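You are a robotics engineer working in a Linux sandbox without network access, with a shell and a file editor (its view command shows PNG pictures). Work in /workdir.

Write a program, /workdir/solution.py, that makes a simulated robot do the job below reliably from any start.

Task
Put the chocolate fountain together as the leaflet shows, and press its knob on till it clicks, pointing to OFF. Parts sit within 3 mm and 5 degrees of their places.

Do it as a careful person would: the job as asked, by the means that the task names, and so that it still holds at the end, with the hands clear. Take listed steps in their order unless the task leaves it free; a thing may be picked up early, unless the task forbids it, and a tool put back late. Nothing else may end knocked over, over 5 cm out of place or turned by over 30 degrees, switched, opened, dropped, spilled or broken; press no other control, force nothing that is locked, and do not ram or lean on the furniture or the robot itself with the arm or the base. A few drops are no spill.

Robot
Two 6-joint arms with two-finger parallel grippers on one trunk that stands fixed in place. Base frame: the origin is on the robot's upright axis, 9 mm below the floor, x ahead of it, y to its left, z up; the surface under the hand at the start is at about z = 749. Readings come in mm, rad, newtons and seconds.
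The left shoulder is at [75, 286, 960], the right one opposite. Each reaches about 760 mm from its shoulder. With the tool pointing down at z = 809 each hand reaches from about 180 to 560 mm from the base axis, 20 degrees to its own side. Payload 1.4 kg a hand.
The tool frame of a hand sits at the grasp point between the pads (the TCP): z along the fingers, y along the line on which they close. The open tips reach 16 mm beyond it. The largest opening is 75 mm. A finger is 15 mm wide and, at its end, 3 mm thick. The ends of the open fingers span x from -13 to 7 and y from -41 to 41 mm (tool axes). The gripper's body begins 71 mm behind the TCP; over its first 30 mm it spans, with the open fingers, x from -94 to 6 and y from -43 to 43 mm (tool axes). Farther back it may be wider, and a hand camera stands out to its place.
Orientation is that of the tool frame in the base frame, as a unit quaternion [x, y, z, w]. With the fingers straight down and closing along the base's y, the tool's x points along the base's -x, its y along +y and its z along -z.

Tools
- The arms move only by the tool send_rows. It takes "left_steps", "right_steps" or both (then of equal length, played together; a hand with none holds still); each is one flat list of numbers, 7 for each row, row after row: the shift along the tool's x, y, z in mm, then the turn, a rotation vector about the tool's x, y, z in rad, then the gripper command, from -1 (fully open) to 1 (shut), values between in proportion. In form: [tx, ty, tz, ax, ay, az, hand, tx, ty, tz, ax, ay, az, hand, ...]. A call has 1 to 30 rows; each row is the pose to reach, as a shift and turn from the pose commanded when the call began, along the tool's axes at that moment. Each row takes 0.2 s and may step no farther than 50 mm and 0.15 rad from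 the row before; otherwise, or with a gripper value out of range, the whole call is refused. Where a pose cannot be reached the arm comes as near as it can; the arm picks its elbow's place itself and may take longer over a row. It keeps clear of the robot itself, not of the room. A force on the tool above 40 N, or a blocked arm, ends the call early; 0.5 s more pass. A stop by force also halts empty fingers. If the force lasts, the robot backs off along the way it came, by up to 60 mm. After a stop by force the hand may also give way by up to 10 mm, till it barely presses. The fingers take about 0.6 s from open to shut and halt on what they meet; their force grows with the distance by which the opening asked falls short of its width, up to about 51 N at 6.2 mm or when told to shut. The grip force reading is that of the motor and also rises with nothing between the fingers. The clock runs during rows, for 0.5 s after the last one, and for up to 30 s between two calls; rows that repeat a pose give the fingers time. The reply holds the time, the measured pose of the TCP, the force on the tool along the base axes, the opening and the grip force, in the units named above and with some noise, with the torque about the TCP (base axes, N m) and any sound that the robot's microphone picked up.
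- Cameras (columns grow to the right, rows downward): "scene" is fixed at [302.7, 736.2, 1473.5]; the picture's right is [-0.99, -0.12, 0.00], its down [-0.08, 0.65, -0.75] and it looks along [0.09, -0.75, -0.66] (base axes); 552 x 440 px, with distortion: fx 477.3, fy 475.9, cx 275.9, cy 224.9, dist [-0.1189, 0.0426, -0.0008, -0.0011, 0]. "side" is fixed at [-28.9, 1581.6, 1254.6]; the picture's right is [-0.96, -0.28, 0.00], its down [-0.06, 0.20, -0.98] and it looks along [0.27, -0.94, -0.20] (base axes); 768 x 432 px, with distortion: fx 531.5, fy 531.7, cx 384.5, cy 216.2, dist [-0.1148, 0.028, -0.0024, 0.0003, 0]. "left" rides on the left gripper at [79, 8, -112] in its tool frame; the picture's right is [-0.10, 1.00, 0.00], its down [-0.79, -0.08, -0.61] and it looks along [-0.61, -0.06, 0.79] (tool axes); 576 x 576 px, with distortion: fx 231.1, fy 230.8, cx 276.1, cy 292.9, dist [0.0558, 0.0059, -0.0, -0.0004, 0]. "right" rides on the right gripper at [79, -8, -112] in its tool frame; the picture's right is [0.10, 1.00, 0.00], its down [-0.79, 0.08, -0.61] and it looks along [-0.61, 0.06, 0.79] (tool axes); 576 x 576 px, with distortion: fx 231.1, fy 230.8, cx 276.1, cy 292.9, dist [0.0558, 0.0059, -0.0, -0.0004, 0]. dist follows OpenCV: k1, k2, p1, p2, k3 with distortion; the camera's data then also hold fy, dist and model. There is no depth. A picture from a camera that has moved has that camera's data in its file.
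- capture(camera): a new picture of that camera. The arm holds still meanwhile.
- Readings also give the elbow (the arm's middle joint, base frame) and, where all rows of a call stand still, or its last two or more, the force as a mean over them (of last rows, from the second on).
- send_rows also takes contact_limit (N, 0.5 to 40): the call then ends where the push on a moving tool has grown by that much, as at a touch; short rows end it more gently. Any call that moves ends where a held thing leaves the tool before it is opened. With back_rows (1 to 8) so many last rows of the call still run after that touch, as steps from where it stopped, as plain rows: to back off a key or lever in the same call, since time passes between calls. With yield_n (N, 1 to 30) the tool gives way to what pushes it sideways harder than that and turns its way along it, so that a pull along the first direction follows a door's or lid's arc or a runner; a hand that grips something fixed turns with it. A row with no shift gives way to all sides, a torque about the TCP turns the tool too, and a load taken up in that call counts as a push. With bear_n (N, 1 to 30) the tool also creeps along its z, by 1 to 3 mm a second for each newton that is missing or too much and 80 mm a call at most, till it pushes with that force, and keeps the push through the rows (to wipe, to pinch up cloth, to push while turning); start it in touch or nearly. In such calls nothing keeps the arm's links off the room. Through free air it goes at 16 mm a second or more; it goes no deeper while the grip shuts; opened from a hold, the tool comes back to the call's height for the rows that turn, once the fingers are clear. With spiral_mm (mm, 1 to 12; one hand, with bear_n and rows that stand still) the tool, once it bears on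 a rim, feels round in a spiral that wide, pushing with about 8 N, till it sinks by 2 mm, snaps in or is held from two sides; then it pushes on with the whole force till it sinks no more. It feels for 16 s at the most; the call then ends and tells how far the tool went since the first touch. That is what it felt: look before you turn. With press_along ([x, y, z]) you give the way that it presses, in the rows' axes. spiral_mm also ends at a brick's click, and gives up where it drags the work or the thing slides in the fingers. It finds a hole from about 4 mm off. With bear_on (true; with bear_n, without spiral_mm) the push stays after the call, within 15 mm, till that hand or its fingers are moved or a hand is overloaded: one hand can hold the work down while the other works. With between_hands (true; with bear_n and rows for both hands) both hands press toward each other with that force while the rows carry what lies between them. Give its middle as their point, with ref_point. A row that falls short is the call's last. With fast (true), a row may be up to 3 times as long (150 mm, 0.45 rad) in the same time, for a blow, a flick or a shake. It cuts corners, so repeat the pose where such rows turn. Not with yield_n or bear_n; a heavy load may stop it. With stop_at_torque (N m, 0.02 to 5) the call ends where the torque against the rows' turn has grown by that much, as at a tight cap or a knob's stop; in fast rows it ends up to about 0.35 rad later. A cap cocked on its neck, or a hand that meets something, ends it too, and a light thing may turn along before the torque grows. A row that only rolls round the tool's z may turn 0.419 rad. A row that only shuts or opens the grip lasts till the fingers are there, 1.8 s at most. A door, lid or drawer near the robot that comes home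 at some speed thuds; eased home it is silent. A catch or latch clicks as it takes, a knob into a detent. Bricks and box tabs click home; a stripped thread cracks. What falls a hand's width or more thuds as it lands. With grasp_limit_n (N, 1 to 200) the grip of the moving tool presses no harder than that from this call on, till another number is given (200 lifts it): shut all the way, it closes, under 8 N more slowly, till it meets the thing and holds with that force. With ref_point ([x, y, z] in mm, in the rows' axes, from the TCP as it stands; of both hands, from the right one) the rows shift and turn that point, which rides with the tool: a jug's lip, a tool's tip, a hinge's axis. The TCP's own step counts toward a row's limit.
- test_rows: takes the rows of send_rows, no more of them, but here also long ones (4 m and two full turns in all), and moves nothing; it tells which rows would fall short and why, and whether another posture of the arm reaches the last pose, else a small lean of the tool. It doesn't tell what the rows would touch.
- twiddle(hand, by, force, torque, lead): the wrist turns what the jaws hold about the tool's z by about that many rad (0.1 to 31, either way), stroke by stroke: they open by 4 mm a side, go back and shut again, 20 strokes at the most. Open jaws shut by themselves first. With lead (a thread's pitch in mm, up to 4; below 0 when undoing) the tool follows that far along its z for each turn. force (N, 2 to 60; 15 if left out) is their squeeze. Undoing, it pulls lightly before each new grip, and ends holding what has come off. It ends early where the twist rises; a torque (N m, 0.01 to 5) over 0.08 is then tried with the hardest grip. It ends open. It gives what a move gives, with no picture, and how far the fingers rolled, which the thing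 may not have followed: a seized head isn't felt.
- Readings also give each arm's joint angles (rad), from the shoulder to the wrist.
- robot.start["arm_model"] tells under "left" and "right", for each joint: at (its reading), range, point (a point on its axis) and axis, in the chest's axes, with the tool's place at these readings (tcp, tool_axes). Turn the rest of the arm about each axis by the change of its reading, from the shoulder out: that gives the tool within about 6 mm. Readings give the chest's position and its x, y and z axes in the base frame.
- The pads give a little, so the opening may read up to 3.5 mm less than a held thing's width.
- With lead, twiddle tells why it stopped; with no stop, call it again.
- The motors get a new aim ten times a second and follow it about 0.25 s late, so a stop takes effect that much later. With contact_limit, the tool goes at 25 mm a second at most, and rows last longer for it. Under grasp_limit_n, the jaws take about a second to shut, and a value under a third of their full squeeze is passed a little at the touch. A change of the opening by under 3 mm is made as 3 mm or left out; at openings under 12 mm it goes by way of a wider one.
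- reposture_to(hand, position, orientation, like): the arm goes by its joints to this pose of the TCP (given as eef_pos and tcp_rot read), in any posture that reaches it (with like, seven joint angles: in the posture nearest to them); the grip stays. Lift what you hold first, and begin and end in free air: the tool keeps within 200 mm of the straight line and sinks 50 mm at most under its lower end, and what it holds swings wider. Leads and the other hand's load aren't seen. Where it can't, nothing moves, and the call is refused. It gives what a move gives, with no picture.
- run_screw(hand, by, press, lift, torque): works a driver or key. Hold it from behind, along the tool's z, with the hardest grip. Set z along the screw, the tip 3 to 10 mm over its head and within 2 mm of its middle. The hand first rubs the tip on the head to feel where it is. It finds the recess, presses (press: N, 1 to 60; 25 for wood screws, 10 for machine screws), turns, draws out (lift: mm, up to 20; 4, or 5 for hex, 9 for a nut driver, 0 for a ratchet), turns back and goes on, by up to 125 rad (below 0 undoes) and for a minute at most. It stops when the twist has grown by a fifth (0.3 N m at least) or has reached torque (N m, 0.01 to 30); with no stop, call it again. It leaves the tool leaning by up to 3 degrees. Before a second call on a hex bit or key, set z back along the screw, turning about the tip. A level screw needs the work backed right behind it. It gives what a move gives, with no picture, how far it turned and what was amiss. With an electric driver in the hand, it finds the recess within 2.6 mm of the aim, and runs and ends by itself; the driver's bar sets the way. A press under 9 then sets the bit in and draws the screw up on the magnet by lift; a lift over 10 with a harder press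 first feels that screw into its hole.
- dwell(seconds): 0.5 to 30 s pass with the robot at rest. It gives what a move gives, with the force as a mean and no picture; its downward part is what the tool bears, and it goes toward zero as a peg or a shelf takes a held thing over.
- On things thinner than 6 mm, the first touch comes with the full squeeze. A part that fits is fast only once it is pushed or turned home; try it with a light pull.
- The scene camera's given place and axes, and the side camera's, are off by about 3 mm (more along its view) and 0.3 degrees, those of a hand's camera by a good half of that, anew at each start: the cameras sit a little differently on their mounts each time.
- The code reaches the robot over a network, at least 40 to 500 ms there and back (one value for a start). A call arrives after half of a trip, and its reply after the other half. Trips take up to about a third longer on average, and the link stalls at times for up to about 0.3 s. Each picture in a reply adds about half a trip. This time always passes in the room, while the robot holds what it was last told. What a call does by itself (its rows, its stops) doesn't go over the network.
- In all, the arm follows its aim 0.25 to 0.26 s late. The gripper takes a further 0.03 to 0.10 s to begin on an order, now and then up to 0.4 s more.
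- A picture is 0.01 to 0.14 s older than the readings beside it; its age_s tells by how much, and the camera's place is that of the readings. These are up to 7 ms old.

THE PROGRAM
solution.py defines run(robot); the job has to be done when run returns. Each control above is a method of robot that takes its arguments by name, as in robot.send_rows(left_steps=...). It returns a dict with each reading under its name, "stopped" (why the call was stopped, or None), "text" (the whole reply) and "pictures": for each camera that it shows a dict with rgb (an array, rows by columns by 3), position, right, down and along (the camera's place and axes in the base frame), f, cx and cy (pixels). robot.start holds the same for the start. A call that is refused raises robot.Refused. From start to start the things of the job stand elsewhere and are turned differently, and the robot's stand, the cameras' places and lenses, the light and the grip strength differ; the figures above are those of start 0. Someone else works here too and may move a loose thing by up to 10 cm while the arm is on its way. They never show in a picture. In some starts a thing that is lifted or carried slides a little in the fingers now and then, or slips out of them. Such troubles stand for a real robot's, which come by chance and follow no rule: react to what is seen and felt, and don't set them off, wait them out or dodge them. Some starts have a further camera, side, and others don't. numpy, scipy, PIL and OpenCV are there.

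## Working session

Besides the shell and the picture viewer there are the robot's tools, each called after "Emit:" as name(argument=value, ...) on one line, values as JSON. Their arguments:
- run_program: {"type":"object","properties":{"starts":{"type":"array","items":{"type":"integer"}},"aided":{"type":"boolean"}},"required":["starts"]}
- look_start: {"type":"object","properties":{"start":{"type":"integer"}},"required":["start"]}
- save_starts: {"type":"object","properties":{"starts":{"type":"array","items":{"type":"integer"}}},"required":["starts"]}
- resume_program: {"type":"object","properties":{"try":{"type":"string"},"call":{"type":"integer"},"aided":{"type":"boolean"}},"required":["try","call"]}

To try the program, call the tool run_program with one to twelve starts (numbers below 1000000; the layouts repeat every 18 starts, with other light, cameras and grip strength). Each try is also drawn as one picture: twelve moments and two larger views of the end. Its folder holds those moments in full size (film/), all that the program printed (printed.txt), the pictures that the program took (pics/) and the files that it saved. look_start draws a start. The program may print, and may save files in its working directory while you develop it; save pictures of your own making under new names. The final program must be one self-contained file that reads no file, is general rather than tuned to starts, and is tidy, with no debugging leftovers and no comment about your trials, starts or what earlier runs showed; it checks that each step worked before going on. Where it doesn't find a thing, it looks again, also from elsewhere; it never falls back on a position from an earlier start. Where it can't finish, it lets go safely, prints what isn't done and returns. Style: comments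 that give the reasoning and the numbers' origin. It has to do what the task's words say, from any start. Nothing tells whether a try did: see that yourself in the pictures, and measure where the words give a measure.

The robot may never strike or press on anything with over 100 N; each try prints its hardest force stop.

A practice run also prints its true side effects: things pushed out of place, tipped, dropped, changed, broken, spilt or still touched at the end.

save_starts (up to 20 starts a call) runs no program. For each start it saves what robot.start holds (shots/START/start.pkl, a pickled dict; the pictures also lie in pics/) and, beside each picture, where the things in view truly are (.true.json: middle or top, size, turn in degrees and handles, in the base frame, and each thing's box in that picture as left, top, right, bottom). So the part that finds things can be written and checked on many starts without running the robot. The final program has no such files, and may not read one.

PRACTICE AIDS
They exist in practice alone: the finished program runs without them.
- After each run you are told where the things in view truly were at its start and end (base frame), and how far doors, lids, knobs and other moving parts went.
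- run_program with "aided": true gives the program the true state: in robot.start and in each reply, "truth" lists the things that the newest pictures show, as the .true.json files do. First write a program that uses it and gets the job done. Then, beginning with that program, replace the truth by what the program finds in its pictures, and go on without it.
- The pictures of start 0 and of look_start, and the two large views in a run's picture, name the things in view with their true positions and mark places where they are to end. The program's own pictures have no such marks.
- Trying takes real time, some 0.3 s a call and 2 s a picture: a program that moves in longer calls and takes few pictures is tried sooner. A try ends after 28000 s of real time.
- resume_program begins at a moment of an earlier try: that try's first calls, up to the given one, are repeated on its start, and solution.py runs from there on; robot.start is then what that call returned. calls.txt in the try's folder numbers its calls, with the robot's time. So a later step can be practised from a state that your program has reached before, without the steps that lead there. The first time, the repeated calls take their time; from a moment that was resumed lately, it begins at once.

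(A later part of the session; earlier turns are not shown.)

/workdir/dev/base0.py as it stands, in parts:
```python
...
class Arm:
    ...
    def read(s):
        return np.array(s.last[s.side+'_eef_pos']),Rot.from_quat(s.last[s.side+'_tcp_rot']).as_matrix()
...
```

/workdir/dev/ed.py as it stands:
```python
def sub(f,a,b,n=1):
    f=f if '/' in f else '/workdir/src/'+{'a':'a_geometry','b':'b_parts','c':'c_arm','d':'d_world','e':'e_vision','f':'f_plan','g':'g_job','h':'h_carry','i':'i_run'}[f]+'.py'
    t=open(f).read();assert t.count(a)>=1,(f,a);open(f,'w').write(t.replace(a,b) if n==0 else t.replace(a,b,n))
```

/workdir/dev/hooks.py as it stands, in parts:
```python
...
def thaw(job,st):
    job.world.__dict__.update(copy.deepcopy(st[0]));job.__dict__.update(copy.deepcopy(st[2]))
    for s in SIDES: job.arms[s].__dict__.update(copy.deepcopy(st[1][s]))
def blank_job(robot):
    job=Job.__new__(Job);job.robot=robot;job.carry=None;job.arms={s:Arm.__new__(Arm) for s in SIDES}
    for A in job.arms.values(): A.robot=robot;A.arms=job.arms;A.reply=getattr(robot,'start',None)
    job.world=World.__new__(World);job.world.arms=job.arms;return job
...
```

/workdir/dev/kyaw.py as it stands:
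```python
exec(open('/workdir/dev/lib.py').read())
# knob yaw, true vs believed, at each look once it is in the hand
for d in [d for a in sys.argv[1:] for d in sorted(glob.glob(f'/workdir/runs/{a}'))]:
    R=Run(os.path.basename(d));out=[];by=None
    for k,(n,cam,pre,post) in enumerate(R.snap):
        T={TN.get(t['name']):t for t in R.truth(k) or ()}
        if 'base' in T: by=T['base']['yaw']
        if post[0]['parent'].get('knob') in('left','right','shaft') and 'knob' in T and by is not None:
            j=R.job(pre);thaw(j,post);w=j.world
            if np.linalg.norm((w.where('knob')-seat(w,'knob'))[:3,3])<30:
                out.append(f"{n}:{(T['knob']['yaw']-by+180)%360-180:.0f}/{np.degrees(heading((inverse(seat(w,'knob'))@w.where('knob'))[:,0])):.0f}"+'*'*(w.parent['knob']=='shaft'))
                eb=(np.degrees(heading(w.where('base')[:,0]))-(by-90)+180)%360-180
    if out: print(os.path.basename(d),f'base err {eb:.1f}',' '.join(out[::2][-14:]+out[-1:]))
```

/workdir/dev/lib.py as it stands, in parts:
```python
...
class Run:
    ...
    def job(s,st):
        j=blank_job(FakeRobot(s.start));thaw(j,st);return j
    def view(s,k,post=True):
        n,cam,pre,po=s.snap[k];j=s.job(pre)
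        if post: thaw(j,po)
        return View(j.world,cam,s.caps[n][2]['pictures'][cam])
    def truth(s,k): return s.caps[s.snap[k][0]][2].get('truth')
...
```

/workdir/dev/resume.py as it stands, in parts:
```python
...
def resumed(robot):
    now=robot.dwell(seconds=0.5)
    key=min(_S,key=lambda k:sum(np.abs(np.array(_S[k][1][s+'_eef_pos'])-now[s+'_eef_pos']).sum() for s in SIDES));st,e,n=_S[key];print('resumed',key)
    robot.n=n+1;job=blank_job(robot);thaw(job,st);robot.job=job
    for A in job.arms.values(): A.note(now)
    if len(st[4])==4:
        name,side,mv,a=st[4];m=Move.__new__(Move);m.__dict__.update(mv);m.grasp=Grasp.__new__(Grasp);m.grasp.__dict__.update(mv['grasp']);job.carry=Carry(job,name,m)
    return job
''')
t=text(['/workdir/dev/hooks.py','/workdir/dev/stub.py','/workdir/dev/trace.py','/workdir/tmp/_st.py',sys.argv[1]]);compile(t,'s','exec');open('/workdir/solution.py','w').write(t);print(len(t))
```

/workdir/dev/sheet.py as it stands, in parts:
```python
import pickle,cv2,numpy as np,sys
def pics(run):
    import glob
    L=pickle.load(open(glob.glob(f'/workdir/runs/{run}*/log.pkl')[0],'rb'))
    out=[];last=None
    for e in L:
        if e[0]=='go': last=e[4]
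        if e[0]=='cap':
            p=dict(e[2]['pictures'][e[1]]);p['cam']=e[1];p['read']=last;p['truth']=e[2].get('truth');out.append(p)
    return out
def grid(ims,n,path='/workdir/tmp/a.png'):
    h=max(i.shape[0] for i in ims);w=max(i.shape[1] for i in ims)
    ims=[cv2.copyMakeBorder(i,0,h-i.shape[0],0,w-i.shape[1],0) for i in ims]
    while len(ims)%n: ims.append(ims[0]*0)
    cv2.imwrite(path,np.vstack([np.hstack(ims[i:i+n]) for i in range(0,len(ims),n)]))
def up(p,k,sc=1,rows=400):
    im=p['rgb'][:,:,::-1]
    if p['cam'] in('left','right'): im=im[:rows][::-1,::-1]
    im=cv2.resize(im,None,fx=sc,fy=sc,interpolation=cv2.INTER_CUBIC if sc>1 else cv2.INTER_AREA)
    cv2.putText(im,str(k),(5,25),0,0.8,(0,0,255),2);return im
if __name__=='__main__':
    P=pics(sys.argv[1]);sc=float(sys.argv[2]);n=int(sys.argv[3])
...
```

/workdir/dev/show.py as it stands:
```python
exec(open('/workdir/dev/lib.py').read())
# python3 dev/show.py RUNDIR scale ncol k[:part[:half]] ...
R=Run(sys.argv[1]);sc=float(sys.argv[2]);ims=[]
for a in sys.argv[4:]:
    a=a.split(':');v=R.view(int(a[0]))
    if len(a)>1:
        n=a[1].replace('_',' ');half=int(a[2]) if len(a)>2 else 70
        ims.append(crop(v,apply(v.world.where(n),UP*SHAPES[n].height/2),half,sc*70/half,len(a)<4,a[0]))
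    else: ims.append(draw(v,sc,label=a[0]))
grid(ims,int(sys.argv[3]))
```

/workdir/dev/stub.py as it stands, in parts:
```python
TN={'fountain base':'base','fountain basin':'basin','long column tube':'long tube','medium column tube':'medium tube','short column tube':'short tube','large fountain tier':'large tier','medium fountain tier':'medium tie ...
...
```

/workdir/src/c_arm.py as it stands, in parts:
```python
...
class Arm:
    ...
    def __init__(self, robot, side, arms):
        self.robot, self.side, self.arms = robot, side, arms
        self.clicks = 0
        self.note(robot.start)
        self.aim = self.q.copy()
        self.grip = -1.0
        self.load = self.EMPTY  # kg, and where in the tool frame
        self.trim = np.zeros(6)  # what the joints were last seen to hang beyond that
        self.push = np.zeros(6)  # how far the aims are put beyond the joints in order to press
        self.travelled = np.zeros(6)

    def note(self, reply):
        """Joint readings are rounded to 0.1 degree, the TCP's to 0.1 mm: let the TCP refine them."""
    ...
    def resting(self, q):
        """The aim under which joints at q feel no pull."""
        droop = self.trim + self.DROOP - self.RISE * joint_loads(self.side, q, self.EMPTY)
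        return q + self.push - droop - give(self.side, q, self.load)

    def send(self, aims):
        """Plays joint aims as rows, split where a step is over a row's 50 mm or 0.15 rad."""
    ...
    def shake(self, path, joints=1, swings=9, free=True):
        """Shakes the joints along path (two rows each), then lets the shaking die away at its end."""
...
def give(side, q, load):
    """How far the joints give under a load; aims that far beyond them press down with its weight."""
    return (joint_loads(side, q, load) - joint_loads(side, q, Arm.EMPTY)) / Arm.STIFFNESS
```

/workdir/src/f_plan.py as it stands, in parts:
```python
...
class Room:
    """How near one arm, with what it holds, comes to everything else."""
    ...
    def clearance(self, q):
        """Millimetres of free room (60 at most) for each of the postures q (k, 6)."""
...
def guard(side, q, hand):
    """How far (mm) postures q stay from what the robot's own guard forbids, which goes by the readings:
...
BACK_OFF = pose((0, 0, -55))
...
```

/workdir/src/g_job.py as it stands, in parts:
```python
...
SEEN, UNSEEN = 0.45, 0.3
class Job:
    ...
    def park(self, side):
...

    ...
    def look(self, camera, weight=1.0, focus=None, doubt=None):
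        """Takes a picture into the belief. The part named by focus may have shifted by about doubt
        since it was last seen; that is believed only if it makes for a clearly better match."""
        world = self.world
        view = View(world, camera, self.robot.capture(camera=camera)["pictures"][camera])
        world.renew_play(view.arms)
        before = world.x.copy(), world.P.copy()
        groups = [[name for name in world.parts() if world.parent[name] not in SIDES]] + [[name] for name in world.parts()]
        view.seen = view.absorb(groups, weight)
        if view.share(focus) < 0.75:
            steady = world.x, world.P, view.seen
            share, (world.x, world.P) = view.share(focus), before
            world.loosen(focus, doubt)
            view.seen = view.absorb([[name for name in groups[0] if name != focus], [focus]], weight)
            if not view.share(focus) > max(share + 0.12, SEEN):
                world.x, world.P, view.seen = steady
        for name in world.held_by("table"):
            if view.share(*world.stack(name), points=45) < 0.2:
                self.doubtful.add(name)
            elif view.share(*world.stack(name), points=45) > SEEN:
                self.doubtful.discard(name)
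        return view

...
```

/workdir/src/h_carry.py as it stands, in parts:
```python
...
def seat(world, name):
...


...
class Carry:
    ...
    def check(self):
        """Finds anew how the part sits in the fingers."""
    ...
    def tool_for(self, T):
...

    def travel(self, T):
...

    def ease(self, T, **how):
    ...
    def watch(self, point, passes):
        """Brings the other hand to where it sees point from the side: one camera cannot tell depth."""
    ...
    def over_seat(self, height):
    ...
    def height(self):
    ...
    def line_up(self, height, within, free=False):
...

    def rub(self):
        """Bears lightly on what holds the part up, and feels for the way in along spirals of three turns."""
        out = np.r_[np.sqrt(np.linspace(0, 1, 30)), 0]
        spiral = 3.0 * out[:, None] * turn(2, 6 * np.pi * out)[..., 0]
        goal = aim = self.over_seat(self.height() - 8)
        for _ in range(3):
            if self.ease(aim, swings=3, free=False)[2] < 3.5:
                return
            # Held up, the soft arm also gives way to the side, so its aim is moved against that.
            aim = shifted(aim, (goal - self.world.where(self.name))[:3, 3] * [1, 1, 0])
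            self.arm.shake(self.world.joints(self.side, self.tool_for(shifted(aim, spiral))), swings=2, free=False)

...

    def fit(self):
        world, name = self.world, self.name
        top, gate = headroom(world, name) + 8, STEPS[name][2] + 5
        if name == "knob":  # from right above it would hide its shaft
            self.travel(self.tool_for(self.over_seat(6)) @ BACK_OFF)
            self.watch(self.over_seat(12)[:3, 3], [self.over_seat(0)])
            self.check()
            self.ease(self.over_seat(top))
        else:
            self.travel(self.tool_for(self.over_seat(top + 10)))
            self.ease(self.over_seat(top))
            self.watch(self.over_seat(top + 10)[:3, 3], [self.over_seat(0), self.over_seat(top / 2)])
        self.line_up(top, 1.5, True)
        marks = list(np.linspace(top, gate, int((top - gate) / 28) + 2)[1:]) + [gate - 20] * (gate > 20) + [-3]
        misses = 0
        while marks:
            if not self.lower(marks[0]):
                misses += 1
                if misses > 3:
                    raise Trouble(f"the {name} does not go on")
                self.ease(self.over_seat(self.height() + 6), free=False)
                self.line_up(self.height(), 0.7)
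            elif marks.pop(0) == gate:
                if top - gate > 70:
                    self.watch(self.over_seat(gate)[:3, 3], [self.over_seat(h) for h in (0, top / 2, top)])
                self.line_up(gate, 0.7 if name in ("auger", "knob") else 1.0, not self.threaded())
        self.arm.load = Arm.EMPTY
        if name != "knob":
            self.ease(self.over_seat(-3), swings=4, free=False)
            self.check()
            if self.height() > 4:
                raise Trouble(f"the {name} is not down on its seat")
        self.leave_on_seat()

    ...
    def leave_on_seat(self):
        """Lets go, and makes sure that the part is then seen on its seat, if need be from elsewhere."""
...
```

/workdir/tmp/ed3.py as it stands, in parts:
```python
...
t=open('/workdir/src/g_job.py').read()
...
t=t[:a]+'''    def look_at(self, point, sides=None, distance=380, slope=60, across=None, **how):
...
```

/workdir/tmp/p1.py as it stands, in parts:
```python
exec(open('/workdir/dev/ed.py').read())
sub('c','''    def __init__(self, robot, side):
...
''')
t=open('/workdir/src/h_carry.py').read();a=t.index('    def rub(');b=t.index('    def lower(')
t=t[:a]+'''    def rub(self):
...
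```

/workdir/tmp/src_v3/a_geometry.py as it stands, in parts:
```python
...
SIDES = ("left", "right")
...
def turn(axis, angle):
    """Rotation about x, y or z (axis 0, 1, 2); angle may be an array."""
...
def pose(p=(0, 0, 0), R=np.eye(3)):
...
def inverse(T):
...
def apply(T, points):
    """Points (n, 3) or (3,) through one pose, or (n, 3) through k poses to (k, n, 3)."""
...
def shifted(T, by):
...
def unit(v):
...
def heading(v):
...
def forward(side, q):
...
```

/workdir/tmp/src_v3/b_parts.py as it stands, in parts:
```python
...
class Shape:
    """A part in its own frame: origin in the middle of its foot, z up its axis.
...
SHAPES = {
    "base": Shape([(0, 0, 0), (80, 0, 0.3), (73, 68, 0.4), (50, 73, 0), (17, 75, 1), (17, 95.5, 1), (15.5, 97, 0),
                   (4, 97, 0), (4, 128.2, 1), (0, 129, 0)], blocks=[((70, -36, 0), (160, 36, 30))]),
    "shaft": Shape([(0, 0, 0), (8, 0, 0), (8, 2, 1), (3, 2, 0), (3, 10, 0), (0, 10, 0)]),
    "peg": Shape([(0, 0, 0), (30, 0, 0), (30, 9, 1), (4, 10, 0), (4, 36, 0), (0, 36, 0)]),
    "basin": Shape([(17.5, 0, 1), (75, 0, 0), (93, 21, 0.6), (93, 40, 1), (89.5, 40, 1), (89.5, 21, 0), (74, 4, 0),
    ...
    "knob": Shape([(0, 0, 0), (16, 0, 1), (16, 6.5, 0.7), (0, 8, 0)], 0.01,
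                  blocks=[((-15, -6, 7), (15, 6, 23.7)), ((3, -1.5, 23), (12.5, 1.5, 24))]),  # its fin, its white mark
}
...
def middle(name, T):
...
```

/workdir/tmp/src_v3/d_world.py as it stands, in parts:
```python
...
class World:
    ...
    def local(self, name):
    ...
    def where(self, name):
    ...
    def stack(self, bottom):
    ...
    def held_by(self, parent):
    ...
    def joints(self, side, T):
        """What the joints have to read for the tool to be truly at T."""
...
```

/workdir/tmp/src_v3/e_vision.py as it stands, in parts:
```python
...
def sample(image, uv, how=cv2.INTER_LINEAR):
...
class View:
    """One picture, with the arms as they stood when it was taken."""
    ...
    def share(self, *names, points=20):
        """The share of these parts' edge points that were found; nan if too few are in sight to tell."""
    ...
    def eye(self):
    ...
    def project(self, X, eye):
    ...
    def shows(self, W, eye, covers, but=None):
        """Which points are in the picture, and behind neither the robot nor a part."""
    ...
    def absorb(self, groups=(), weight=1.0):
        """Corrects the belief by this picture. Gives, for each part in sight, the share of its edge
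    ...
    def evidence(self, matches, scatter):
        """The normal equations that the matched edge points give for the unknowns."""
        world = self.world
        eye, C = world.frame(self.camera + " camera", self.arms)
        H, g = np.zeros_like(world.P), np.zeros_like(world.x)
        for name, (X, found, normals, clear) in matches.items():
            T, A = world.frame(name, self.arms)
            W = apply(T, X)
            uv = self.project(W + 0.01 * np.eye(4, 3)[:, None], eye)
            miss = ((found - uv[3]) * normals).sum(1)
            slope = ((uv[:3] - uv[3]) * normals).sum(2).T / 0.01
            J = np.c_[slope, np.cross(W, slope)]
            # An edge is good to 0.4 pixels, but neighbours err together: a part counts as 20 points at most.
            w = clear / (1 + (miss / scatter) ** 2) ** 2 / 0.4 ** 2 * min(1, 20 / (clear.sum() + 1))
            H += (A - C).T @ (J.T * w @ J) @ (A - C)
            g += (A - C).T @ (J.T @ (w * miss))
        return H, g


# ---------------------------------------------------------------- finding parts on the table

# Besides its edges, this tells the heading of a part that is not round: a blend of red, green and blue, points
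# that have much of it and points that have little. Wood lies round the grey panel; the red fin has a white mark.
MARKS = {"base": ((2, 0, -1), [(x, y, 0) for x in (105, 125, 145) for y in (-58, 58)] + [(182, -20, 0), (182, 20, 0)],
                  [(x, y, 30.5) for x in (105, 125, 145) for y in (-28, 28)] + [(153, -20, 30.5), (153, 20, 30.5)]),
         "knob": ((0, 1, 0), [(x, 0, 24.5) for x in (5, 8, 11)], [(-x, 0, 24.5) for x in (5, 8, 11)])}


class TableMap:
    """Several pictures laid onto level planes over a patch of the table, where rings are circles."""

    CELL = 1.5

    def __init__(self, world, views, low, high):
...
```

View /workdir/tmp/a.png

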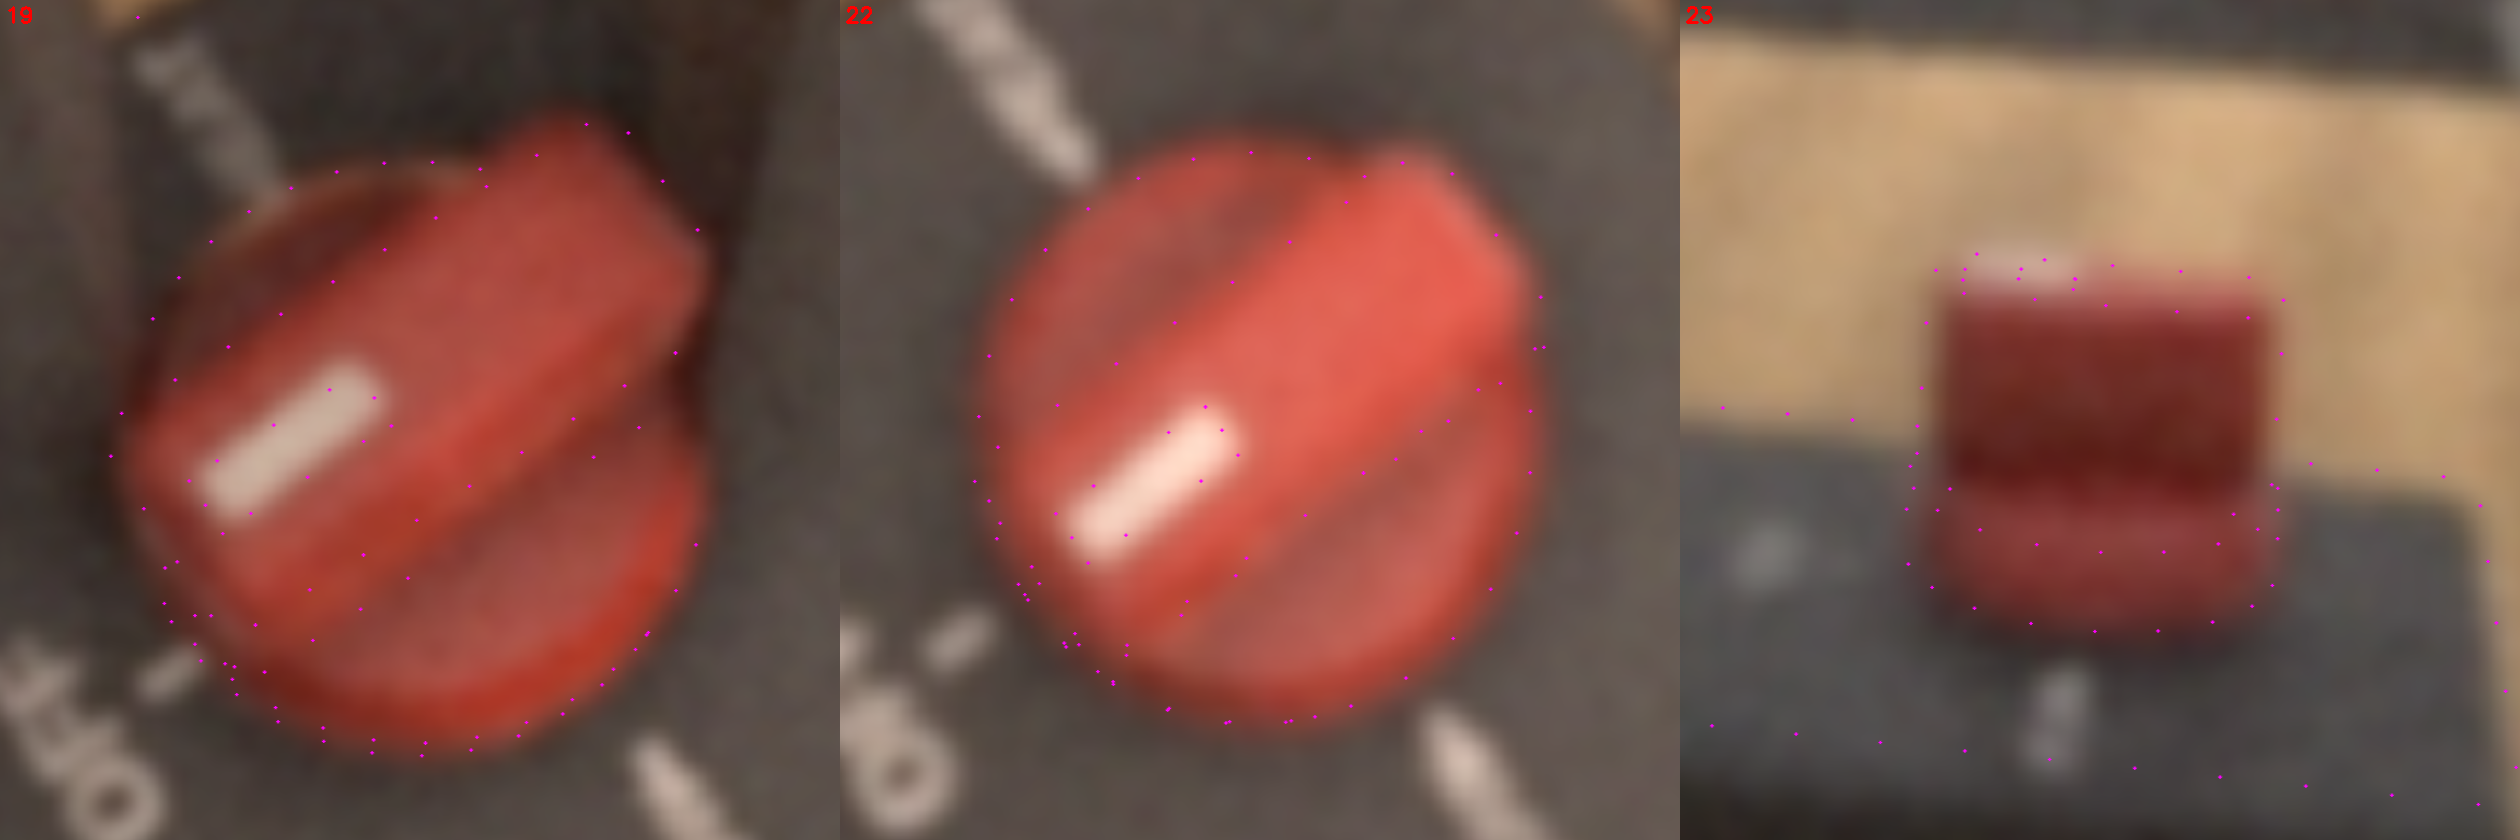

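```bash
cd /workdir && cat > tmp/c5.py <<'E'
exec(open('/workdir/dev/lib.py').read())
C=[]
for d in [d for a in('026*','025*','021*','018*') for d in sorted(glob.glob(f'/workdir/runs/{a}'))]:
    R=Run(os.path.basename(d));out=[];by=None
    for k,(n,cam,pre,post) in enumerate(R.snap):
        T={TN.get(t['name']):t for t in R.truth(k) or ()}
        if 'base' in T: by=T['base']['yaw']
        p=pre[0]['parent'].get('knob')
        if p in(cam,'shaft') and 'knob' in T and by is not None and cam in SIDES:
            j=R.job(pre);w=j.world
            if np.linalg.norm((w.where('knob')-seat(w,'knob'))[:3,3])<70 and np.linalg.norm((w.where('knob')-w.where(cam))[:3,3])<80:
                out.append((os.path.basename(d),k,cam,pre,R.caps[n][2]['pictures'][cam],T['knob']['yaw']-by,p))
    C+=out[::max(1,len(out)//6)]
pickle.dump(C,open('/workdir/tmp/kcases.pkl','wb'));print(len(C))
E
python3 tmp/c5.py; cat > tmp/c6.py <<'E'
exec(open('/workdir/dev/lib.py').read())
C=pickle.load(open('/workdir/tmp/kcases.pkl','rb'))
def test(tag,L=15,W=6,m=(3,12.5,1.5),top=23.7,loose=.15,show=False):
    SHAPES['knob']=Shape([(0,0,0),(16,0,1),(16,6.5,.7),(0,8,0)],.01,blocks=[((-L,-W,7),(L,W,top)),((m[0],-m[2],23),(m[1],m[2],top+.3))])
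    E={};S=[]
    for run,k,cam,pre,pic,ty,p in C:
        j=blank_job(None);thaw(j,pre);w=j.world;s=w.slot['knob'];a=np.r_[0,0,0,w.local('knob')[:3,2]]*loose;w.P[s,s]+=np.outer(a,a)
        v=View(w,cam,pic);v.seen=v.absorb([['knob']]);S.append(v.share('knob'))
        E.setdefault(run,[]).append((np.degrees(heading((inverse(seat(w,'knob'))@w.where('knob'))[:,0]))-ty+180)%360-180)
    A=np.concatenate(list(E.values()));print(tag,f'rms {np.sqrt((A**2).mean()):.2f} max {np.abs(A).max():.1f} share {np.nanmean(S):.3f}',flush=True)
    if show:
        for r in E: print('  ',r,np.array(E[r]))
test('now',loose=0);test('loose',show=True);test('L14',L=14);test('L14 W5.5',L=14,W=5.5);test('L14 W6.5',L=14,W=6.5);test('L14 m',L=14,m=(2.5,12.5,1.5));test('L14.5',L=14.5)
E
python3 tmp/c6.py
```

```text
85
now rms 1.78 max 5.4 share 0.732
loose rms 2.08 max 8.4 share 0.731
   026_start38 [-2.6 -2.5 -1.7 -8.4 -7.  -6.5 -6.  -5.8 -1.1]
   025_start38 [-1.6 -1.7 -3.6 -1.  -0.5 -1.3]
   025_start40 [ 0.8  0.3  0.7 -1.7  0.6 -0.4  0.5  0.6]
   025_start43 [-1.7 -1.5 -0.5 -2.8 -2.  -0.4]
   025_start45 [-0.7 -0.6  0.1  0.8  1.8  0.1]
   025_start46 [1.8 0.8 1.3 0.6]
   025_start48 [ 1.1  1.5  1.6 -0.7]
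   025_start49 [0.1 0.2 1.  1.1]
   025_start52 [-0.6 -1.1 -0.6 -0.   0.3  0.5 -1.4 -0.9 -0.9 -0.7 -0.6]
   021_start18 [ 0.3  0.2  0.  -0.3 -0.1]
   021_start20 [-0.4 -1.3 -1.4 -1.1  0.6]
   021_start26 [-1.2 -0.8 -1.  -2.  -1.3 -1.1]
   021_start30 [1.4 2.2 2.1 1.8 0.4]
   018_start1 [2.8 2.4 0.6]
   018_start6 [-1.6 -0.9 -0.7]
L14 rms 1.85 max 6.6 share 0.722
L14 W5.5 rms 1.60 max 4.4 share 0.729
L14 W6.5 rms 2.60 max 7.5 share 0.675
L14 m rms 1.97 max 6.9 share 0.724
L14.5 rms 1.99 max 6.7 share 0.734
```

```bash
cd /workdir && sed -i '$d' tmp/c6.py && cat > tmp/c7.py <<'E'
exec(open('/workdir/tmp/c6.py').read())
# symmetry method: rectify the fin's top, find the axis of the white mark by moments
E={};ims=[]
for run,k,cam,pre,pic,ty,p in C:
    j=blank_job(None);thaw(j,pre);w=j.world;v=View(w,cam,pic);v.absorb([['knob']]);T=w.where('knob')
    g=np.stack(np.meshgrid(np.arange(0.5,14.6,.25),np.arange(-4,4.1,.25),[24.]),-1)[:,:,0]
    col=sample(v.image,v.project(apply(T,g.reshape(-1,3)),v.eye()).reshape(g.shape[:2]+(2,)).astype(np.float32),cv2.INTER_CUBIC)[...,1]**2
    wgt=np.maximum(col-(.65*np.percentile(col,25)+.35*col.max()),0).ravel();X=g.reshape(-1,3)[:,:2];c=np.average(X,0,wgt);S=np.cov(X.T,aweights=wgt)
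    a=.5*np.arctan2(2*S[0,1],S[0,0]-S[1,1]);b=np.degrees(heading((inverse(seat(w,'knob'))@T)[:,0]))-ty
    E.setdefault(run,[]).append([(b+np.degrees(a)+180)%360-180,(b+np.degrees(heading(c))+180)%360-180,c[0],np.sqrt(S[0,0]),np.sqrt(S[1,1])])
for r in E: print(r,np.array(E[r])[:,0],np.array(E[r])[:,1])
A=np.concatenate(list(E.values()));print(np.sqrt((A**2).mean(0)),np.abs(A).max(0))
test('L14 W5',L=14,W=5);test('L14.5 W5.5',L=14.5,W=5.5);test('L14 W5.5 top23.2',L=14,W=5.5,top=23.2);test('L14 W5.5 m1.2',L=14,W=5.5,m=(3,12.5,1.2));test('L14 W5.5 m1.8',L=14,W=5.5,m=(3,12.5,1.8));test('L14 W5.5 m13',L=14,W=5.5,m=(3,13,1.5))
E
python3 tmp/c7.py
```

```text
026_start38 [ 0.2  0.2  0.5 -0.1 -0.4 -0.3  0.1 -0.5 -1.1] [ -4.6   0.8  -1.1 -13.1  -8.2  -7.5  -7.8  -8.   -2. ]
025_start38 [ 0.2 -0.3 -0.1 -0.3  0.2 -0.5] [-4.4 -4.4 -3.5 -1.2 -1.2 -0.9]
025_start40 [ 1.4  0.2  0.4 -0.7  0.9  0.5  0.3  0.4] [ 0.5  0.2  0.8 -2.3 -0.3 -0.6  6.2  5.9]
025_start43 [-0.9 -1.2 -0.6 -0.5 -0.8 -0.9] [-0.8 -0.6  0.3 -3.3 -3.2  1. ]
025_start45 [-0.5  0.1  0.6  0.2  0.6 -0.6] [-2.4 -1.6 -1.3 -1.1  0.6  0.1]
025_start46 [0.8 0.4 1.2 0.3] [4.7 3.2 4.1 0.5]
025_start48 [0.6 1.1 1.2 1.3] [ 2.7  2.4  2.3 -0.1]
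025_start49 [0.1 0.1 1.2 1.2] [ 0.2 -0.5  0.1  0.2]
025_start52 [-0.6 -0.4 -0.5 -0.4 -0.3 -0.6 -1.  -0.6 -0.5 -1.  -0.4] [-0.7 -1.1  4.2  1.4  0.8  0.7 -1.1 -2.1 -1.6  0.1 -0.5]
021_start18 [0.4 0.4 0.4 0.3 0.7] [ 0.2  0.3 -0.   0.3  0.4]
021_start20 [ 0.2 -0.4 -0.4 -0.5  0.1] [-0.6 -1.7 -1.4 -1.   2.3]
021_start26 [-0.6  0.1 -0.1 -0.5 -0.6 -0.3] [-1.2 -0.6 -0.7 -3.6 -2.6 -2.1]
021_start30 [ 0.4 -0.2  0.   0.4  0.2] [4.8 3.3 3.7 3.4 0.2]
018_start1 [-4.7  1.6  0.2] [ 3.   1.1 -1.1]
018_start6 [ 0.9 -0.1 -0.8] [-1.4 -0.3 -0.3]
[0.8 3.1 7.6 2.5 0.8] [ 4.7 13.1  9.8  2.6  0.9]
L14 W5 rms 2.46 max 5.0 share 0.745
L14.5 W5.5 rms 1.87 max 4.5 share 0.737
L14 W5.5 top23.2 rms 1.81 max 6.2 share 0.722
L14 W5.5 m1.2 rms 1.86 max 4.6 share 0.717
L14 W5.5 m1.8 rms 1.87 max 4.7 share 0.715
L14 W5.5 m13 rms 1.67 max 3.8 share 0.713
```

```bash
cd /workdir && cat > tmp/p2.py <<'E'
exec(open('/workdir/dev/ed.py').read())
sub('b','((-15, -6, 7), (15, 6, 23.7))','((-14.5, -5.5, 7), (14.5, 5.5, 23.7))')
sub('e','''        return H, g

''','''        return H, g

    def read_mark(self):
        """The knob's edges are red on red, and tell its turn poorly. From close by, the long axis of its
        white mark tells it to half a degree."""
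        world, eye, covers = self.world, self.eye(), self.covers()
        T, X = covers[2]["knob"], np.array(list(itertools.product(np.arange(0.5, 14.6, 0.25), np.arange(-4, 4.1, 0.25), [24])))
        sight = apply(inverse(T), eye[:3, 3])
        if np.linalg.norm(sight) < 240 and unit(sight)[2] > 0.5 and self.shows(apply(T, X), eye, covers, "knob").mean() > 0.9:
            green = sample(self.image, self.project(apply(T, X), eye)[None], cv2.INTER_CUBIC)[0, :, 1] ** 2
            white = np.maximum(green - 0.65 * np.percentile(green, 25) - 0.35 * green.max(), 1e-9)
            centre, spread = np.average(X, 0, white), np.cov(X.T, aweights=white)
            if np.hypot(centre[0] - 7.6, centre[1]) < 1.7 and np.allclose(np.sqrt(np.diag(spread)), [2.5, 0.9, 0], atol=0.35):
                angle = np.arctan2(2 * spread[0, 1], spread[0, 0] - spread[1, 1]) / 2
                world.anchor["knob"] = world.anchor["knob"] @ pose(R=turn(2, angle))

''')
sub('g','''        for name in world.held_by("table"):
            if view.share(*world''','''        if view.share("knob") > SEEN:
            view.read_mark()
        for name in world.held_by("table"):
            if view.share(*world''')
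sub('c','''        self.push = np.zeros(6)  # how far the aims are put beyond the joints in order to press
''','')
sub('c','q + self.push - droop','q - droop')
sub('c','# kg, and where in the tool frame','# kg, and where in the tool frame; below zero, the hand presses down')
sub('c','"""How far the joints give under a load; aims that far beyond them press down with its weight."""','"""How far the joints give under a load."""')
t=open('/workdir/src/h_carry.py').read();a=t.index('    def rub(');b=t.index('    def fit(')
t=t[:a]+'''    def circle(self, T):
        """Feels for the way in round T, along a spiral of three turns."""
        out = np.r_[np.sqrt(np.linspace(0, 1, 28)), 0]
        path = shifted(T, 3.0 * out[:, None] * turn(2, 6 * np.pi * out)[..., 0])
        self.arm.shake(self.world.joints(self.side, self.tool_for(path)), swings=2, free=False)

    def bear(self, newtons):
        """From the next move on, the part is pushed straight down with that force. Merely aiming lower
        would not do: held up, the soft arm gives way to the side half as far as upward."""
        self.arm.load = SHAPES[self.name].kg - newtons / 9.81, middle(self.name, self.world.local(self.name))

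    def rub(self, height, forces):
        """Bears on what holds the part up and feels about; tells whether it has sunk below that height."""
        goal = aim = self.over_seat(height + 2)
        for newtons in forces:
            self.bear(newtons)
            self.ease(aim, swings=4, free=False)
            if self.height() < height:
                return True
            aim = shifted(aim, 0.7 * (goal - self.world.where(self.name))[:3, 3] * [1, 1, 0])
            self.circle(aim)
        return self.height() < height

    def lower(self, height):
        """Whether the part goes down to that height. The soft arm lets a part that catches stay behind,
        with a push of a few newtons."""
        if self.name == "knob" and height < 0:
            return self.press()
        for _ in range(2):
            if self.ease(self.over_seat(height), swings=5, free=False)[2] < 8.5:
                return True
            goal = self.over_seat(self.height() - 8)
            self.circle(shifted(goal, self.ease(goal, swings=3, free=False) * [-1, -1, 0]))
        return self.ease(self.over_seat(height), swings=5, free=False)[2] < 8.5

    def press(self):
        """Works the knob onto its shaft, pushes harder and harder, and tells whether the click was heard.
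        On top of the shaft it is 8 mm high, and on it 2 mm till it clicks."""
        arm, clicks = self.arm, self.arm.clicks
        self.ease(self.over_seat(7), swings=3, free=False)
        try:
            self.rub(4.5, (3, 4, 5, 6))
            T = self.world.where("knob")
            for newtons in np.arange(6, HARDEST_PRESS + 1, 2):
                if arm.clicks > clicks or (newtons > 12 and self.height() > 6.5):
                    break
                self.bear(newtons)
                self.ease(T, swings=2, free=False)
        finally:
            T = self.world.where(self.side)
            self.bear(0)
            arm.send(np.linspace(arm.aim, arm.resting(self.world.joints(self.side, T)), 8))
        return arm.clicks > clicks

'''+t[b:];open('/workdir/src/h_carry.py','w').write(t)
sub('/workdir/dev/trace.py',"'rub',","'rub','circle',")
E
python3 tmp/p2.py; cat > tmp/e26.py <<'E'
def main(robot):
    global HARDEST_PRESS
    job=resumed(robot);c=job.carry;w=job.world
    c.travel(c.tool_for(c.over_seat(6))@BACK_OFF);c.watch(c.over_seat(12)[:3,3],[c.over_seat(0)]);c.check();c.ease(c.over_seat(16));c.line_up(16,1.5,True)
    res=[]
    for k in range(7):
        HARDEST_PRESS=30 if k==6 else 0
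        c.line_up(13,1.2,True);n=robot.n
        ok=c.lower(-3);job.look(c.cameras[-1]);T={TN.get(t['name']):t for t in robot.truth}
        res.append((ok,robot.n-n,float(round(c.height(),1)),T['knob']['centre'][2]-T['base']['centre'][2]+20 if 'knob' in T and 'base' in T else None));print('TRIAL',res[-1])
        if ok: break
        if k<6: c.ease(shifted(c.over_seat(15),[np.cos(k),np.sin(k),0]),free=False)
    c.leave_on_seat()
    for s in SIDES: job.park(s)
E
python3 dev/resume.py tmp/e26.py 025_start38:358 025_start52:393 025_start40:369
```

```text
737205
```

Emit:
resume_program(try="025_start38", call=358, aided=true)

```text
start 38: the program ran to its end; ended at 1411 s after 105 calls; force stops 0; side effects: none; picture: runs/027_start38/film.png
truly, at the start (base frame, mm): fountain base middle [418.0, -2.0, 806.0], turned 99.0 degrees; fountain basin middle [293.0, 198.0, 761.0], turned -75.0 degrees; long column tube middle [492.0, 156.0, 791.0], turned 101.0 degrees; large fountain tier middle [371.0, -357.0, 759.0], turned 10.0 degrees; medium column tube middle [367.0, -144.0, 779.0], turned -81.0 degrees; medium fountain tier middle [527.0, -219.0, 757.0], turned -139.0 degrees; short column tube middle [600.0, -10.0, 771.0], turned -100.0 degrees; small fountain tier middle [512.0, 269.0, 755.0], turned 41.0 degrees; fountain crown middle [584.0, 137.0, 759.0], turned -71.0 degrees; fountain auger middle [686.0, -250.0, 847.0], turned -67.0 degrees; fountain knob middle [294.0, -187.0, 753.0], turned -67.0 degrees; green lead middle [464.0, -516.0, 744.0]; orange lead middle [484.0, -622.0, 744.0]; green plug middle [594.0, -463.0, 749.0], turned -79.0 degrees; green plug middle [604.0, -514.0, 749.0], turned -79.0 degrees
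truly, at the end (base frame, mm): fountain base middle [418.0, -2.0, 806.0], turned 99.0 degrees; fountain basin middle [378.0, -7.0, 836.0], turned -98.0 degrees; long column tube middle [378.0, -8.0, 870.0], turned 82.0 degrees; large fountain tier middle [379.0, -8.0, 888.0], turned 124.0 degrees; medium column tube middle [378.0, -8.0, 944.0], turned -110.0 degrees; medium fountain tier middle [378.0, -8.0, 952.0], turned -106.0 degrees; short column tube middle [378.0, -9.0, 998.0], turned -105.0 degrees; small fountain tier middle [379.0, -9.0, 1000.0], turned 6.0 degrees; fountain crown middle [379.0, -9.0, 1032.0], turned -82.0 degrees; fountain knob middle [500.0, 12.0, 786.0], turned 99.0 degrees
```

```bash
cd /workdir; dev/lg 027_start38 0 900 150 | grep -v look# | sed 's/ trim.*//; s/ease left //; s/ knob left.*//; s/ [0-9]*s / /' | head -90; python3 dev/kyaw.py '027*'
```

```text
resumed 025_start38:358
 367 [-1.1 2 -2.5] rel [0.7 -2.2 13.5] lean 0.6 yaw 0.2
 370 [2.5 -1.7 4.4] rel [-2.1 2.1 20.4] lean 0.7 yaw -0.1
 371 [0.1 0.1 -1.8] rel [-0.1 -0.1 14.2] lean 0.1 yaw -0.0
 373 PRESS
 374 [2.3 -0.8 6 ] rel [-2.2 1.2 13 ] lean 0.7 yaw 0.3
 374 RUB
 375 [0.2 2.7 -2.2] rel [-0.6 -2.6 4.3] lean 0.4 yaw 0.0
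TRIAL (False, 4, 4.4, 8.0)
 378 [-0.5 1.3 -4.2] rel [-0.7 -1.2 10.8] lean 0.6 yaw -0.1
 381 [-1.4 -0.1 -3.3] rel [1.4 -0.1 9.7] lean 0.3 yaw -0.0
 382 [0.2 -2.2 2.9] rel [0.2 2.2 15.9] lean 0.4 yaw -0.4
 383 [-1.7 0 -1.8] rel [1.7 -0.3 11.2] lean 0.9 yaw -0.3
 384 [0.7 -0.8 0.5] rel [-0.5 0.9 13.5] lean 0.8 yaw -0.2
 384 PRESS
 385 [0.9 0 0.9] rel [-0.9 0.1 7.9] lean 1.0 yaw -0.1
 385 RUB
 386 [0.3 2.3 -3.2] rel [-0.6 -2.2 3.3] lean 1.6 yaw -0.2
TRIAL (False, 4, 4.9, 3.0)
 389 [0 -0.8 0.9] rel [-0.6 0.1 15.9] lean 0.3 yaw -0.0
 392 [-0.4 1.7 -2.8] rel [0.2 -1.8 10.2] lean 0.3 yaw 0.2
 393 [1.8 0.4 3 ] rel [-1.8 -0 16 ] lean 0.4 yaw 0.1
 394 [-0.6 0.5 -2.4] rel [0.5 -0.6 10.6] lean 0.6 yaw 0.1
 394 PRESS
 395 [1.4 -0.7 1.8] rel [-1.2 0.9 8.8] lean 0.7 yaw 0.2
 395 RUB
 396 [1.3 0.1 2.1] rel [-1.3 0.2 8.6] lean 0.5 yaw -0.0
 396 CIRCLE
 399 [3 2.2 2.1] rel [-2.4 -1.8 8.6] lean 0.6 yaw 0.5
 399 CIRCLE
 402 [0.7 0.4 -3.7] rel [1.9 0.9 2.8] lean 0.6 yaw -0.1
TRIAL (False, 10, 1.9, 2.0)
 405 [0.9 -0.5 2.3] rel [-0.5 -0.3 17.3] lean 1.1 yaw -0.2
 408 [2.1 -1.3 5.2] rel [-1.9 1.7 18.2] lean 0.9 yaw -0.2
 409 [0.4 -0.2 2.7] rel [-0.4 0.2 15.7] lean 0.5 yaw -0.1
 409 PRESS
 410 [1.8 -0.7 2.1] rel [-1.6 0.9 9.1] lean 0.6 yaw -0.1
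 410 RUB
 411 [-0.4 -0.5 -4.1] rel [0.5 0.4 2.4] lean 0.3 yaw -0.1
TRIAL (False, 4, 3.2, 3.0)
 414 [-0.1 -0.8 -10 ] rel [1.2 0.4 5 ] lean 0.4 yaw 0.0
 417 [-0.3 0.5 -6.4] rel [0.2 -0.5 6.6] lean 0.4 yaw 0.1
 418 [-0.7 0.5 -2.1] rel [0.6 -0.7 10.9] lean 0.3 yaw -0.1
 418 PRESS
 419 [0.2 0.1 1.6] rel [-0.2 -0.1 8.6] lean 0.2 yaw 0.0
 419 RUB
 420 [0.6 -0.5 -4.7] rel [-0.5 0.6 1.8] lean 0.4 yaw 0.0
TRIAL (False, 4, 6.4, 6.0)
 423 [0.5 0.5 1.8] rel [0.3 0.2 16.8] lean 0.3 yaw 0.1
 425 PRESS
 426 [0.2 -0.4 3.3] rel [-0.1 0.4 10.3] lean 0.4 yaw -0.1
 426 RUB
 427 [0.4 1.7 2 ] rel [-0.6 -1.6 8.5] lean 0.9 yaw -0.1
 427 CIRCLE
 430 [2.8 2 1.8] rel [-2.6 -0.4 8.3] lean 0.4 yaw 0.4
 430 CIRCLE
 433 [3.3 3.2 1.4] rel [-1.5 -1.3 7.9] lean 0.3 yaw 0.5
 433 CIRCLE
 436 [5 3.4 1.7] rel [-2.1 -0.2 8.2] lean 0.7 yaw 0.6
 436 CIRCLE
TRIAL (False, 15, 7.9, 8.0)
 441 [1.3 0.3 3.4] rel [-1.4 0.9 18.4] lean 0.3 yaw 0.1
 444 [-0.5 0.3 1.4] rel [0.4 -0.4 14.4] lean 0.3 yaw -0.1
 444 PRESS
 445 [2.2 -1.3 2.4] rel [-1.9 1.7 9.4] lean 0.5 yaw -0.1
 445 RUB
 446 [0.6 -0.2 -3.7] rel [-0.5 0.3 2.8] lean 0.6 yaw -0.0
 447 [0.4 0.1 -0.5] rel [-0.9 0.3 2.3] lean 0.7 yaw -0.1
 448 [-0.2 -0.5 -0.2] rel [-0.2 0.8 2.6] lean 0.5 yaw -0.3
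 449 [0.4 -0.6 -0.1] rel [-0.8 1 2.8] lean 0.6 yaw -0.2
 450 [-0.1 -0.8 -0 ] rel [-0.3 1.1 2.8] lean 0.5 yaw -0.3
 451 [0.3 -0.7 0.1] rel [-0.7 1 2.9] lean 0.4 yaw -0.1
 [call 452 send_rows ['heard: snap'] None ]
 452 [-0 -1.6 -0.5] rel [-0.2 1.9 2.4] lean 0.3 yaw -0.3
TRIAL (True, 10, 0.6, 0.0)
 456 gap 42 -> 42.3
END 463 1411.3 cpu 11.067919801
027_start38 base err 0.6 368:1/1 372:0/1 377:0/0 380:0/-1 390:0/-1 404:1/0 407:0/-0 415:0/0 422:0/0 425:0/0 442:0/-0 454:0/-0 459:0/0* 459:0/0*
```

```bash
cd /workdir; cat > tmp/p3.py <<'E'
exec(open('/workdir/dev/ed.py').read())
t=open('/workdir/src/h_carry.py').read();a=t.index('    def circle(');b=t.index('    def fit(')
t=t[:a]+'''    def rub(self, T):
        """Feels for the way in round T, along a spiral of three turns."""
        out = np.r_[np.sqrt(np.linspace(0, 1, 28)), 0]
        path = shifted(T, 3.5 * out[:, None] * turn(2, 6 * np.pi * out)[..., 0])
        self.arm.shake(self.world.joints(self.side, self.tool_for(path)), swings=2, free=False)

    def lower(self, height):
        """Whether the part goes down to that height. The soft arm lets a part that catches stay behind,
        with a push of a few newtons. It then gives way to the side as well, which the rubbing makes up for."""
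        for rubs_left in (2, 1, 0):
            if self.ease(self.over_seat(height), swings=5, free=False)[2] < 8.5:
                return True
            if rubs_left:
                T = self.over_seat(self.height() - 8)
                self.rub(shifted(T, self.ease(T, swings=3, free=False) * [-1, -1, 0]))
        return False

    def bear(self, newtons):
        """From the next move on, the part is pushed straight down with that force."""
        self.arm.load = SHAPES[self.name].kg - newtons / 9.81, middle(self.name, self.world.local(self.name))

    def press(self):
        """Works the knob onto its shaft, pushes harder and harder, and tells whether the click was heard.
        On top of the shaft it is 8 mm over its seat, and round the shaft 2 mm till it clicks."""
        world, arm, clicks = self.world, self.arm, self.arm.clicks
        goal = aim = self.over_seat(7)
        self.ease(goal, swings=3, free=False)
        try:
            for newtons in (3, 3, 3, 4, 5):  # with more, friction pins it to the top
                self.bear(newtons)
                self.ease(aim, swings=4, free=False)
                if self.height() < 4.5 or newtons == 5:
                    break
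                aim = shifted(aim, 0.8 * (goal - world.where("knob"))[:3, 3] * [1, 1, 0])
                self.rub(aim)
            aim = world.where("knob")
            for newtons in np.arange(6, HARDEST_PRESS + 1, 2):
                if arm.clicks > clicks or (newtons > 12 and self.height() > 6.5):
                    break
                self.bear(newtons)
                self.ease(aim, swings=2, free=False)
        finally:
            T = world.where(self.side)
            self.bear(0)
            arm.send(np.linspace(arm.aim, arm.resting(world.joints(self.side, T)), 8))
        return arm.clicks > clicks

'''+t[b:];open('/workdir/src/h_carry.py','w').write(t)
sub('h','''            if not self.lower(marks[0]):''','''            if not (self.press() if name == "knob" and marks[0] < 0 else self.lower(marks[0])):''')
sub('h','''                self.ease(self.over_seat(self.height() + 6), free=False)
''','''                self.ease(self.over_seat(gate if name == "knob" else self.height() + 6), free=False)
''')
sub('h','0.7 if name in ("auger", "knob") else 1.0','0.7 if name == "auger" else 1.0')
sub('/workdir/dev/trace.py',"'rub','circle',","'rub',")
E
python3 tmp/p3.py; dev/lg 025_start49 380 470 170 | grep -E "crown|ASSEM" | tail -12; dev/lg 025_start46 158 168 140; dev/lg 025_start46 426 434 140
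```

```text
 381 1131s ASSEMBLE knob cpu 145
 456 1351s look#132 left basin:79/146 lati:67/90 meti:66/88 smti:65/75 crown:25/105
Not fitted: crown.
 159 489s look#48 left lati:66/160
 161 492s look#49 left lati:58/118
 [call 162 send_rows ["left hand out of reach, approached as far as the arm can: row 9 (row 9: the arm would meet the robot's body; short by
 !! Trouble the left arm was stopped: out of reach
 163 496s GIVE_UP large tier left p62 y158 w46 c15 cpu 109
 165 gap 75 -> 74.9
 168 508s TAKE large tier right p0 y7 w46 c3 cpu 113
 426 1201s look#130 right peg:89/44 knob:67/87
 426 1201s FIT knob right p-15 y135 w32 c5 cpu 165
 [call 430 send_rows ['left hand out of reach, approached as far as the arm can: row 8 (row 8: the arm would meet the other arm; short by 20
 !! Trouble the left arm was stopped: out of reach
 432 1219s look#131 right base:96/23 basin:91/57 knob:71/87 | knob[-0 -0 -3]
 434 1229s ease right [-0.6 0.6 -0.1] rel [-0.6 0.6 15.9] lean 0.2 yaw 0.1 trim [1 1 -3 3 -2 -0] F [-2.3 -2.3 -0.4]
```

```bash
cd /workdir && python3 dev/show.py 025_start49 4 2 132:crown:70; dev/lg 025_start49 370 381 170 | grep crown; dev/lg 025_start49 455 470 170;  cat > tmp/c8.py <<'E'
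exec(open('/workdir/dev/lib.py').read())
R=Run('025_start46')
for n0,n in((161,162),(426,430)):
    j=R.job(R.state[max(k for k in R.state if k<=n0)]);e=[e for e in R.log if e[0]=='go' and e[3]==n][0]
    for A in j.arms.values(): A.note(e[4]);print(A.side,A.q.round(2).tolist(),j.world.where(A.side)[:3,3],forward(A.side,A.q)[:3,3])
    room=Room(j.world,'left');q=j.arms['left'].q[None];print(room.clearance(q),guard('left',q,room.hand),len(e[2]['left_steps'])//7)
E
python3 tmp/c8.py; sed -n '150,200p' src/b_parts.py
```

```text
 373 1116s look#112 right meti:55/84 smti:63/114 crown:56/167
 374 1116s look#113 left meti:54/53 smti:77/63 crown:56/33
 378 1122s look#114 right meti:55/80 smti:73/99 crown:82/137
 379 1122s look#115 left meti:57/54 smti:79/64 crown:65/90
 456 1351s look#132 left basin:79/146 lati:67/90 meti:66/88 smti:65/75 crown:25/105
 459 1361s look#133 right base:43/73 basin:89/142 lati:73/80 meti:74/74 smti:78/46 knob:66/42
Not fitted: crown.
END 460 1365.4 cpu 157.820538423
left [-1.21, 1.08, 1.33, -0.34, 0.46, 0.32] [ 241.  -310.1  783.5] [ 226.2 -322.7  795.3]
right [-0.01, -0.71, 1.39, 1.09, -0.01, 0.01] [ 232.8 -305.  1319.2] [ 241.8 -300.1 1298. ]
[0.4] [0.1] 28
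left [-0.2, 0.29, 1.74, 1.21, 0.6, 1.77] [377.1 178.5 927.5] [370.  176.9 922.4]
right [1.13, 0.73, 1.47, 1.13, 0.23, -1.12] [283.9  14.7 843.4] [286.3  -1.  840.9]
[40.8] [39.6] 11
    rings = (HEADINGS[:, None, :3, ::2] @ SHAPES[name].bulk[..., None]).reshape(-1, 3)
    return shifted(T, -UP * apply(T, np.vstack([rings, SHAPES[name].skin]))[:, 2].min())


def middle(name, T):
    return apply(T, UP * SHAPES[name].height / 2)


# The robot, measured in its own cameras' pictures. The trunk is a plate and a mast.
TRUNK = [((-80, -440, 790), (165, 440, 853)), ((-70, -35, 850), (0, 35, 1500))]
FINGER = np.unique(ConvexHull([(x, y, z) for z, back, thick in ((17.5, -5, 5), (-50, -94, 23), (-69, -94, 27))
                               for x in (back, 9) for y in (-1, thick)]).equations.round(5), axis=0)
WRIST_BALLS = np.array([(-44, 0, z, 30) for z in (-110, -130, -150, -175)] + [(-85, 0, -100, 16)]  # motors
                       + [(x, 0, -124, 10) for x in (0, 20, 40, 60)]  # the camera's stalk
                       + [(89.5, y, -122.5, 14.5) for y in (-12, 0, 12)])  # the camera


def hand_balls(gap):
    """The hand as balls (x, y, z, radius) in the tool frame."""
    balls = []
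    for z in (16, 11, 6, -1, -8, -15, -25, -35, -47, -60):
        back = np.interp(-z, [-16, -6, 15, 35, 50], [-3, -13, -35, -60, -92])
        rib = np.interp(-z, [-16, -6, 15, 35, 69], [3, 4, 8, 15, 25]) / 2
        edge = np.interp(-z, [-16, 25, 60], [3, 7, 16]) / 2  # a finger thins toward its slanted edge
        for x, r in np.linspace((7.5 - rib, rib), (back + edge, edge), int((7.5 - back) / 14) + 2):
            balls += [(x, s * (gap / 2 + r), min(z, 14.5), r) for s in (-1, 1)]
    balls += [(x, y, -77, 11) for x in np.linspace(-82, -4, 5) for y in np.linspace(-33, 33, 5)]  # rack plate
    return np.vstack([balls, WRIST_BALLS])


def hand_planes(gap):
    """The two fingers and the rack plate as convex solids in the tool frame."""
    finger = FINGER @ pose((0, -gap / 2, 0))
    return [finger, finger * [1, -1, 1, 1], box_planes(np.array([-94, -50, -90]), np.array([8, 50, -60]))]


def link_balls(points, axes):
    """Upper arm, forearm and wrist as balls, for k postures: centres (k, n, 3) and radii."""
    shoulder, elbow, wrist, hand = (points[:, i] for i in (1, 2, 3, 4))
    centres = [shoulder + t * (elbow - shoulder) for t in (0.4, 0.6, 0.8, 1)]
    centres += [elbow + t * (wrist - elbow) for t in (0.2, 0.4, 0.6, 0.8, 1)]
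    centres += [hand - 62 * axes[:, 4], (hand + wrist) / 2 - 40 * axes[:, 4]]
    return np.stack(centres, 1), np.array([45, 45, 45, 55, 70, 62, 52, 45, 42, 35, 35], float)
```

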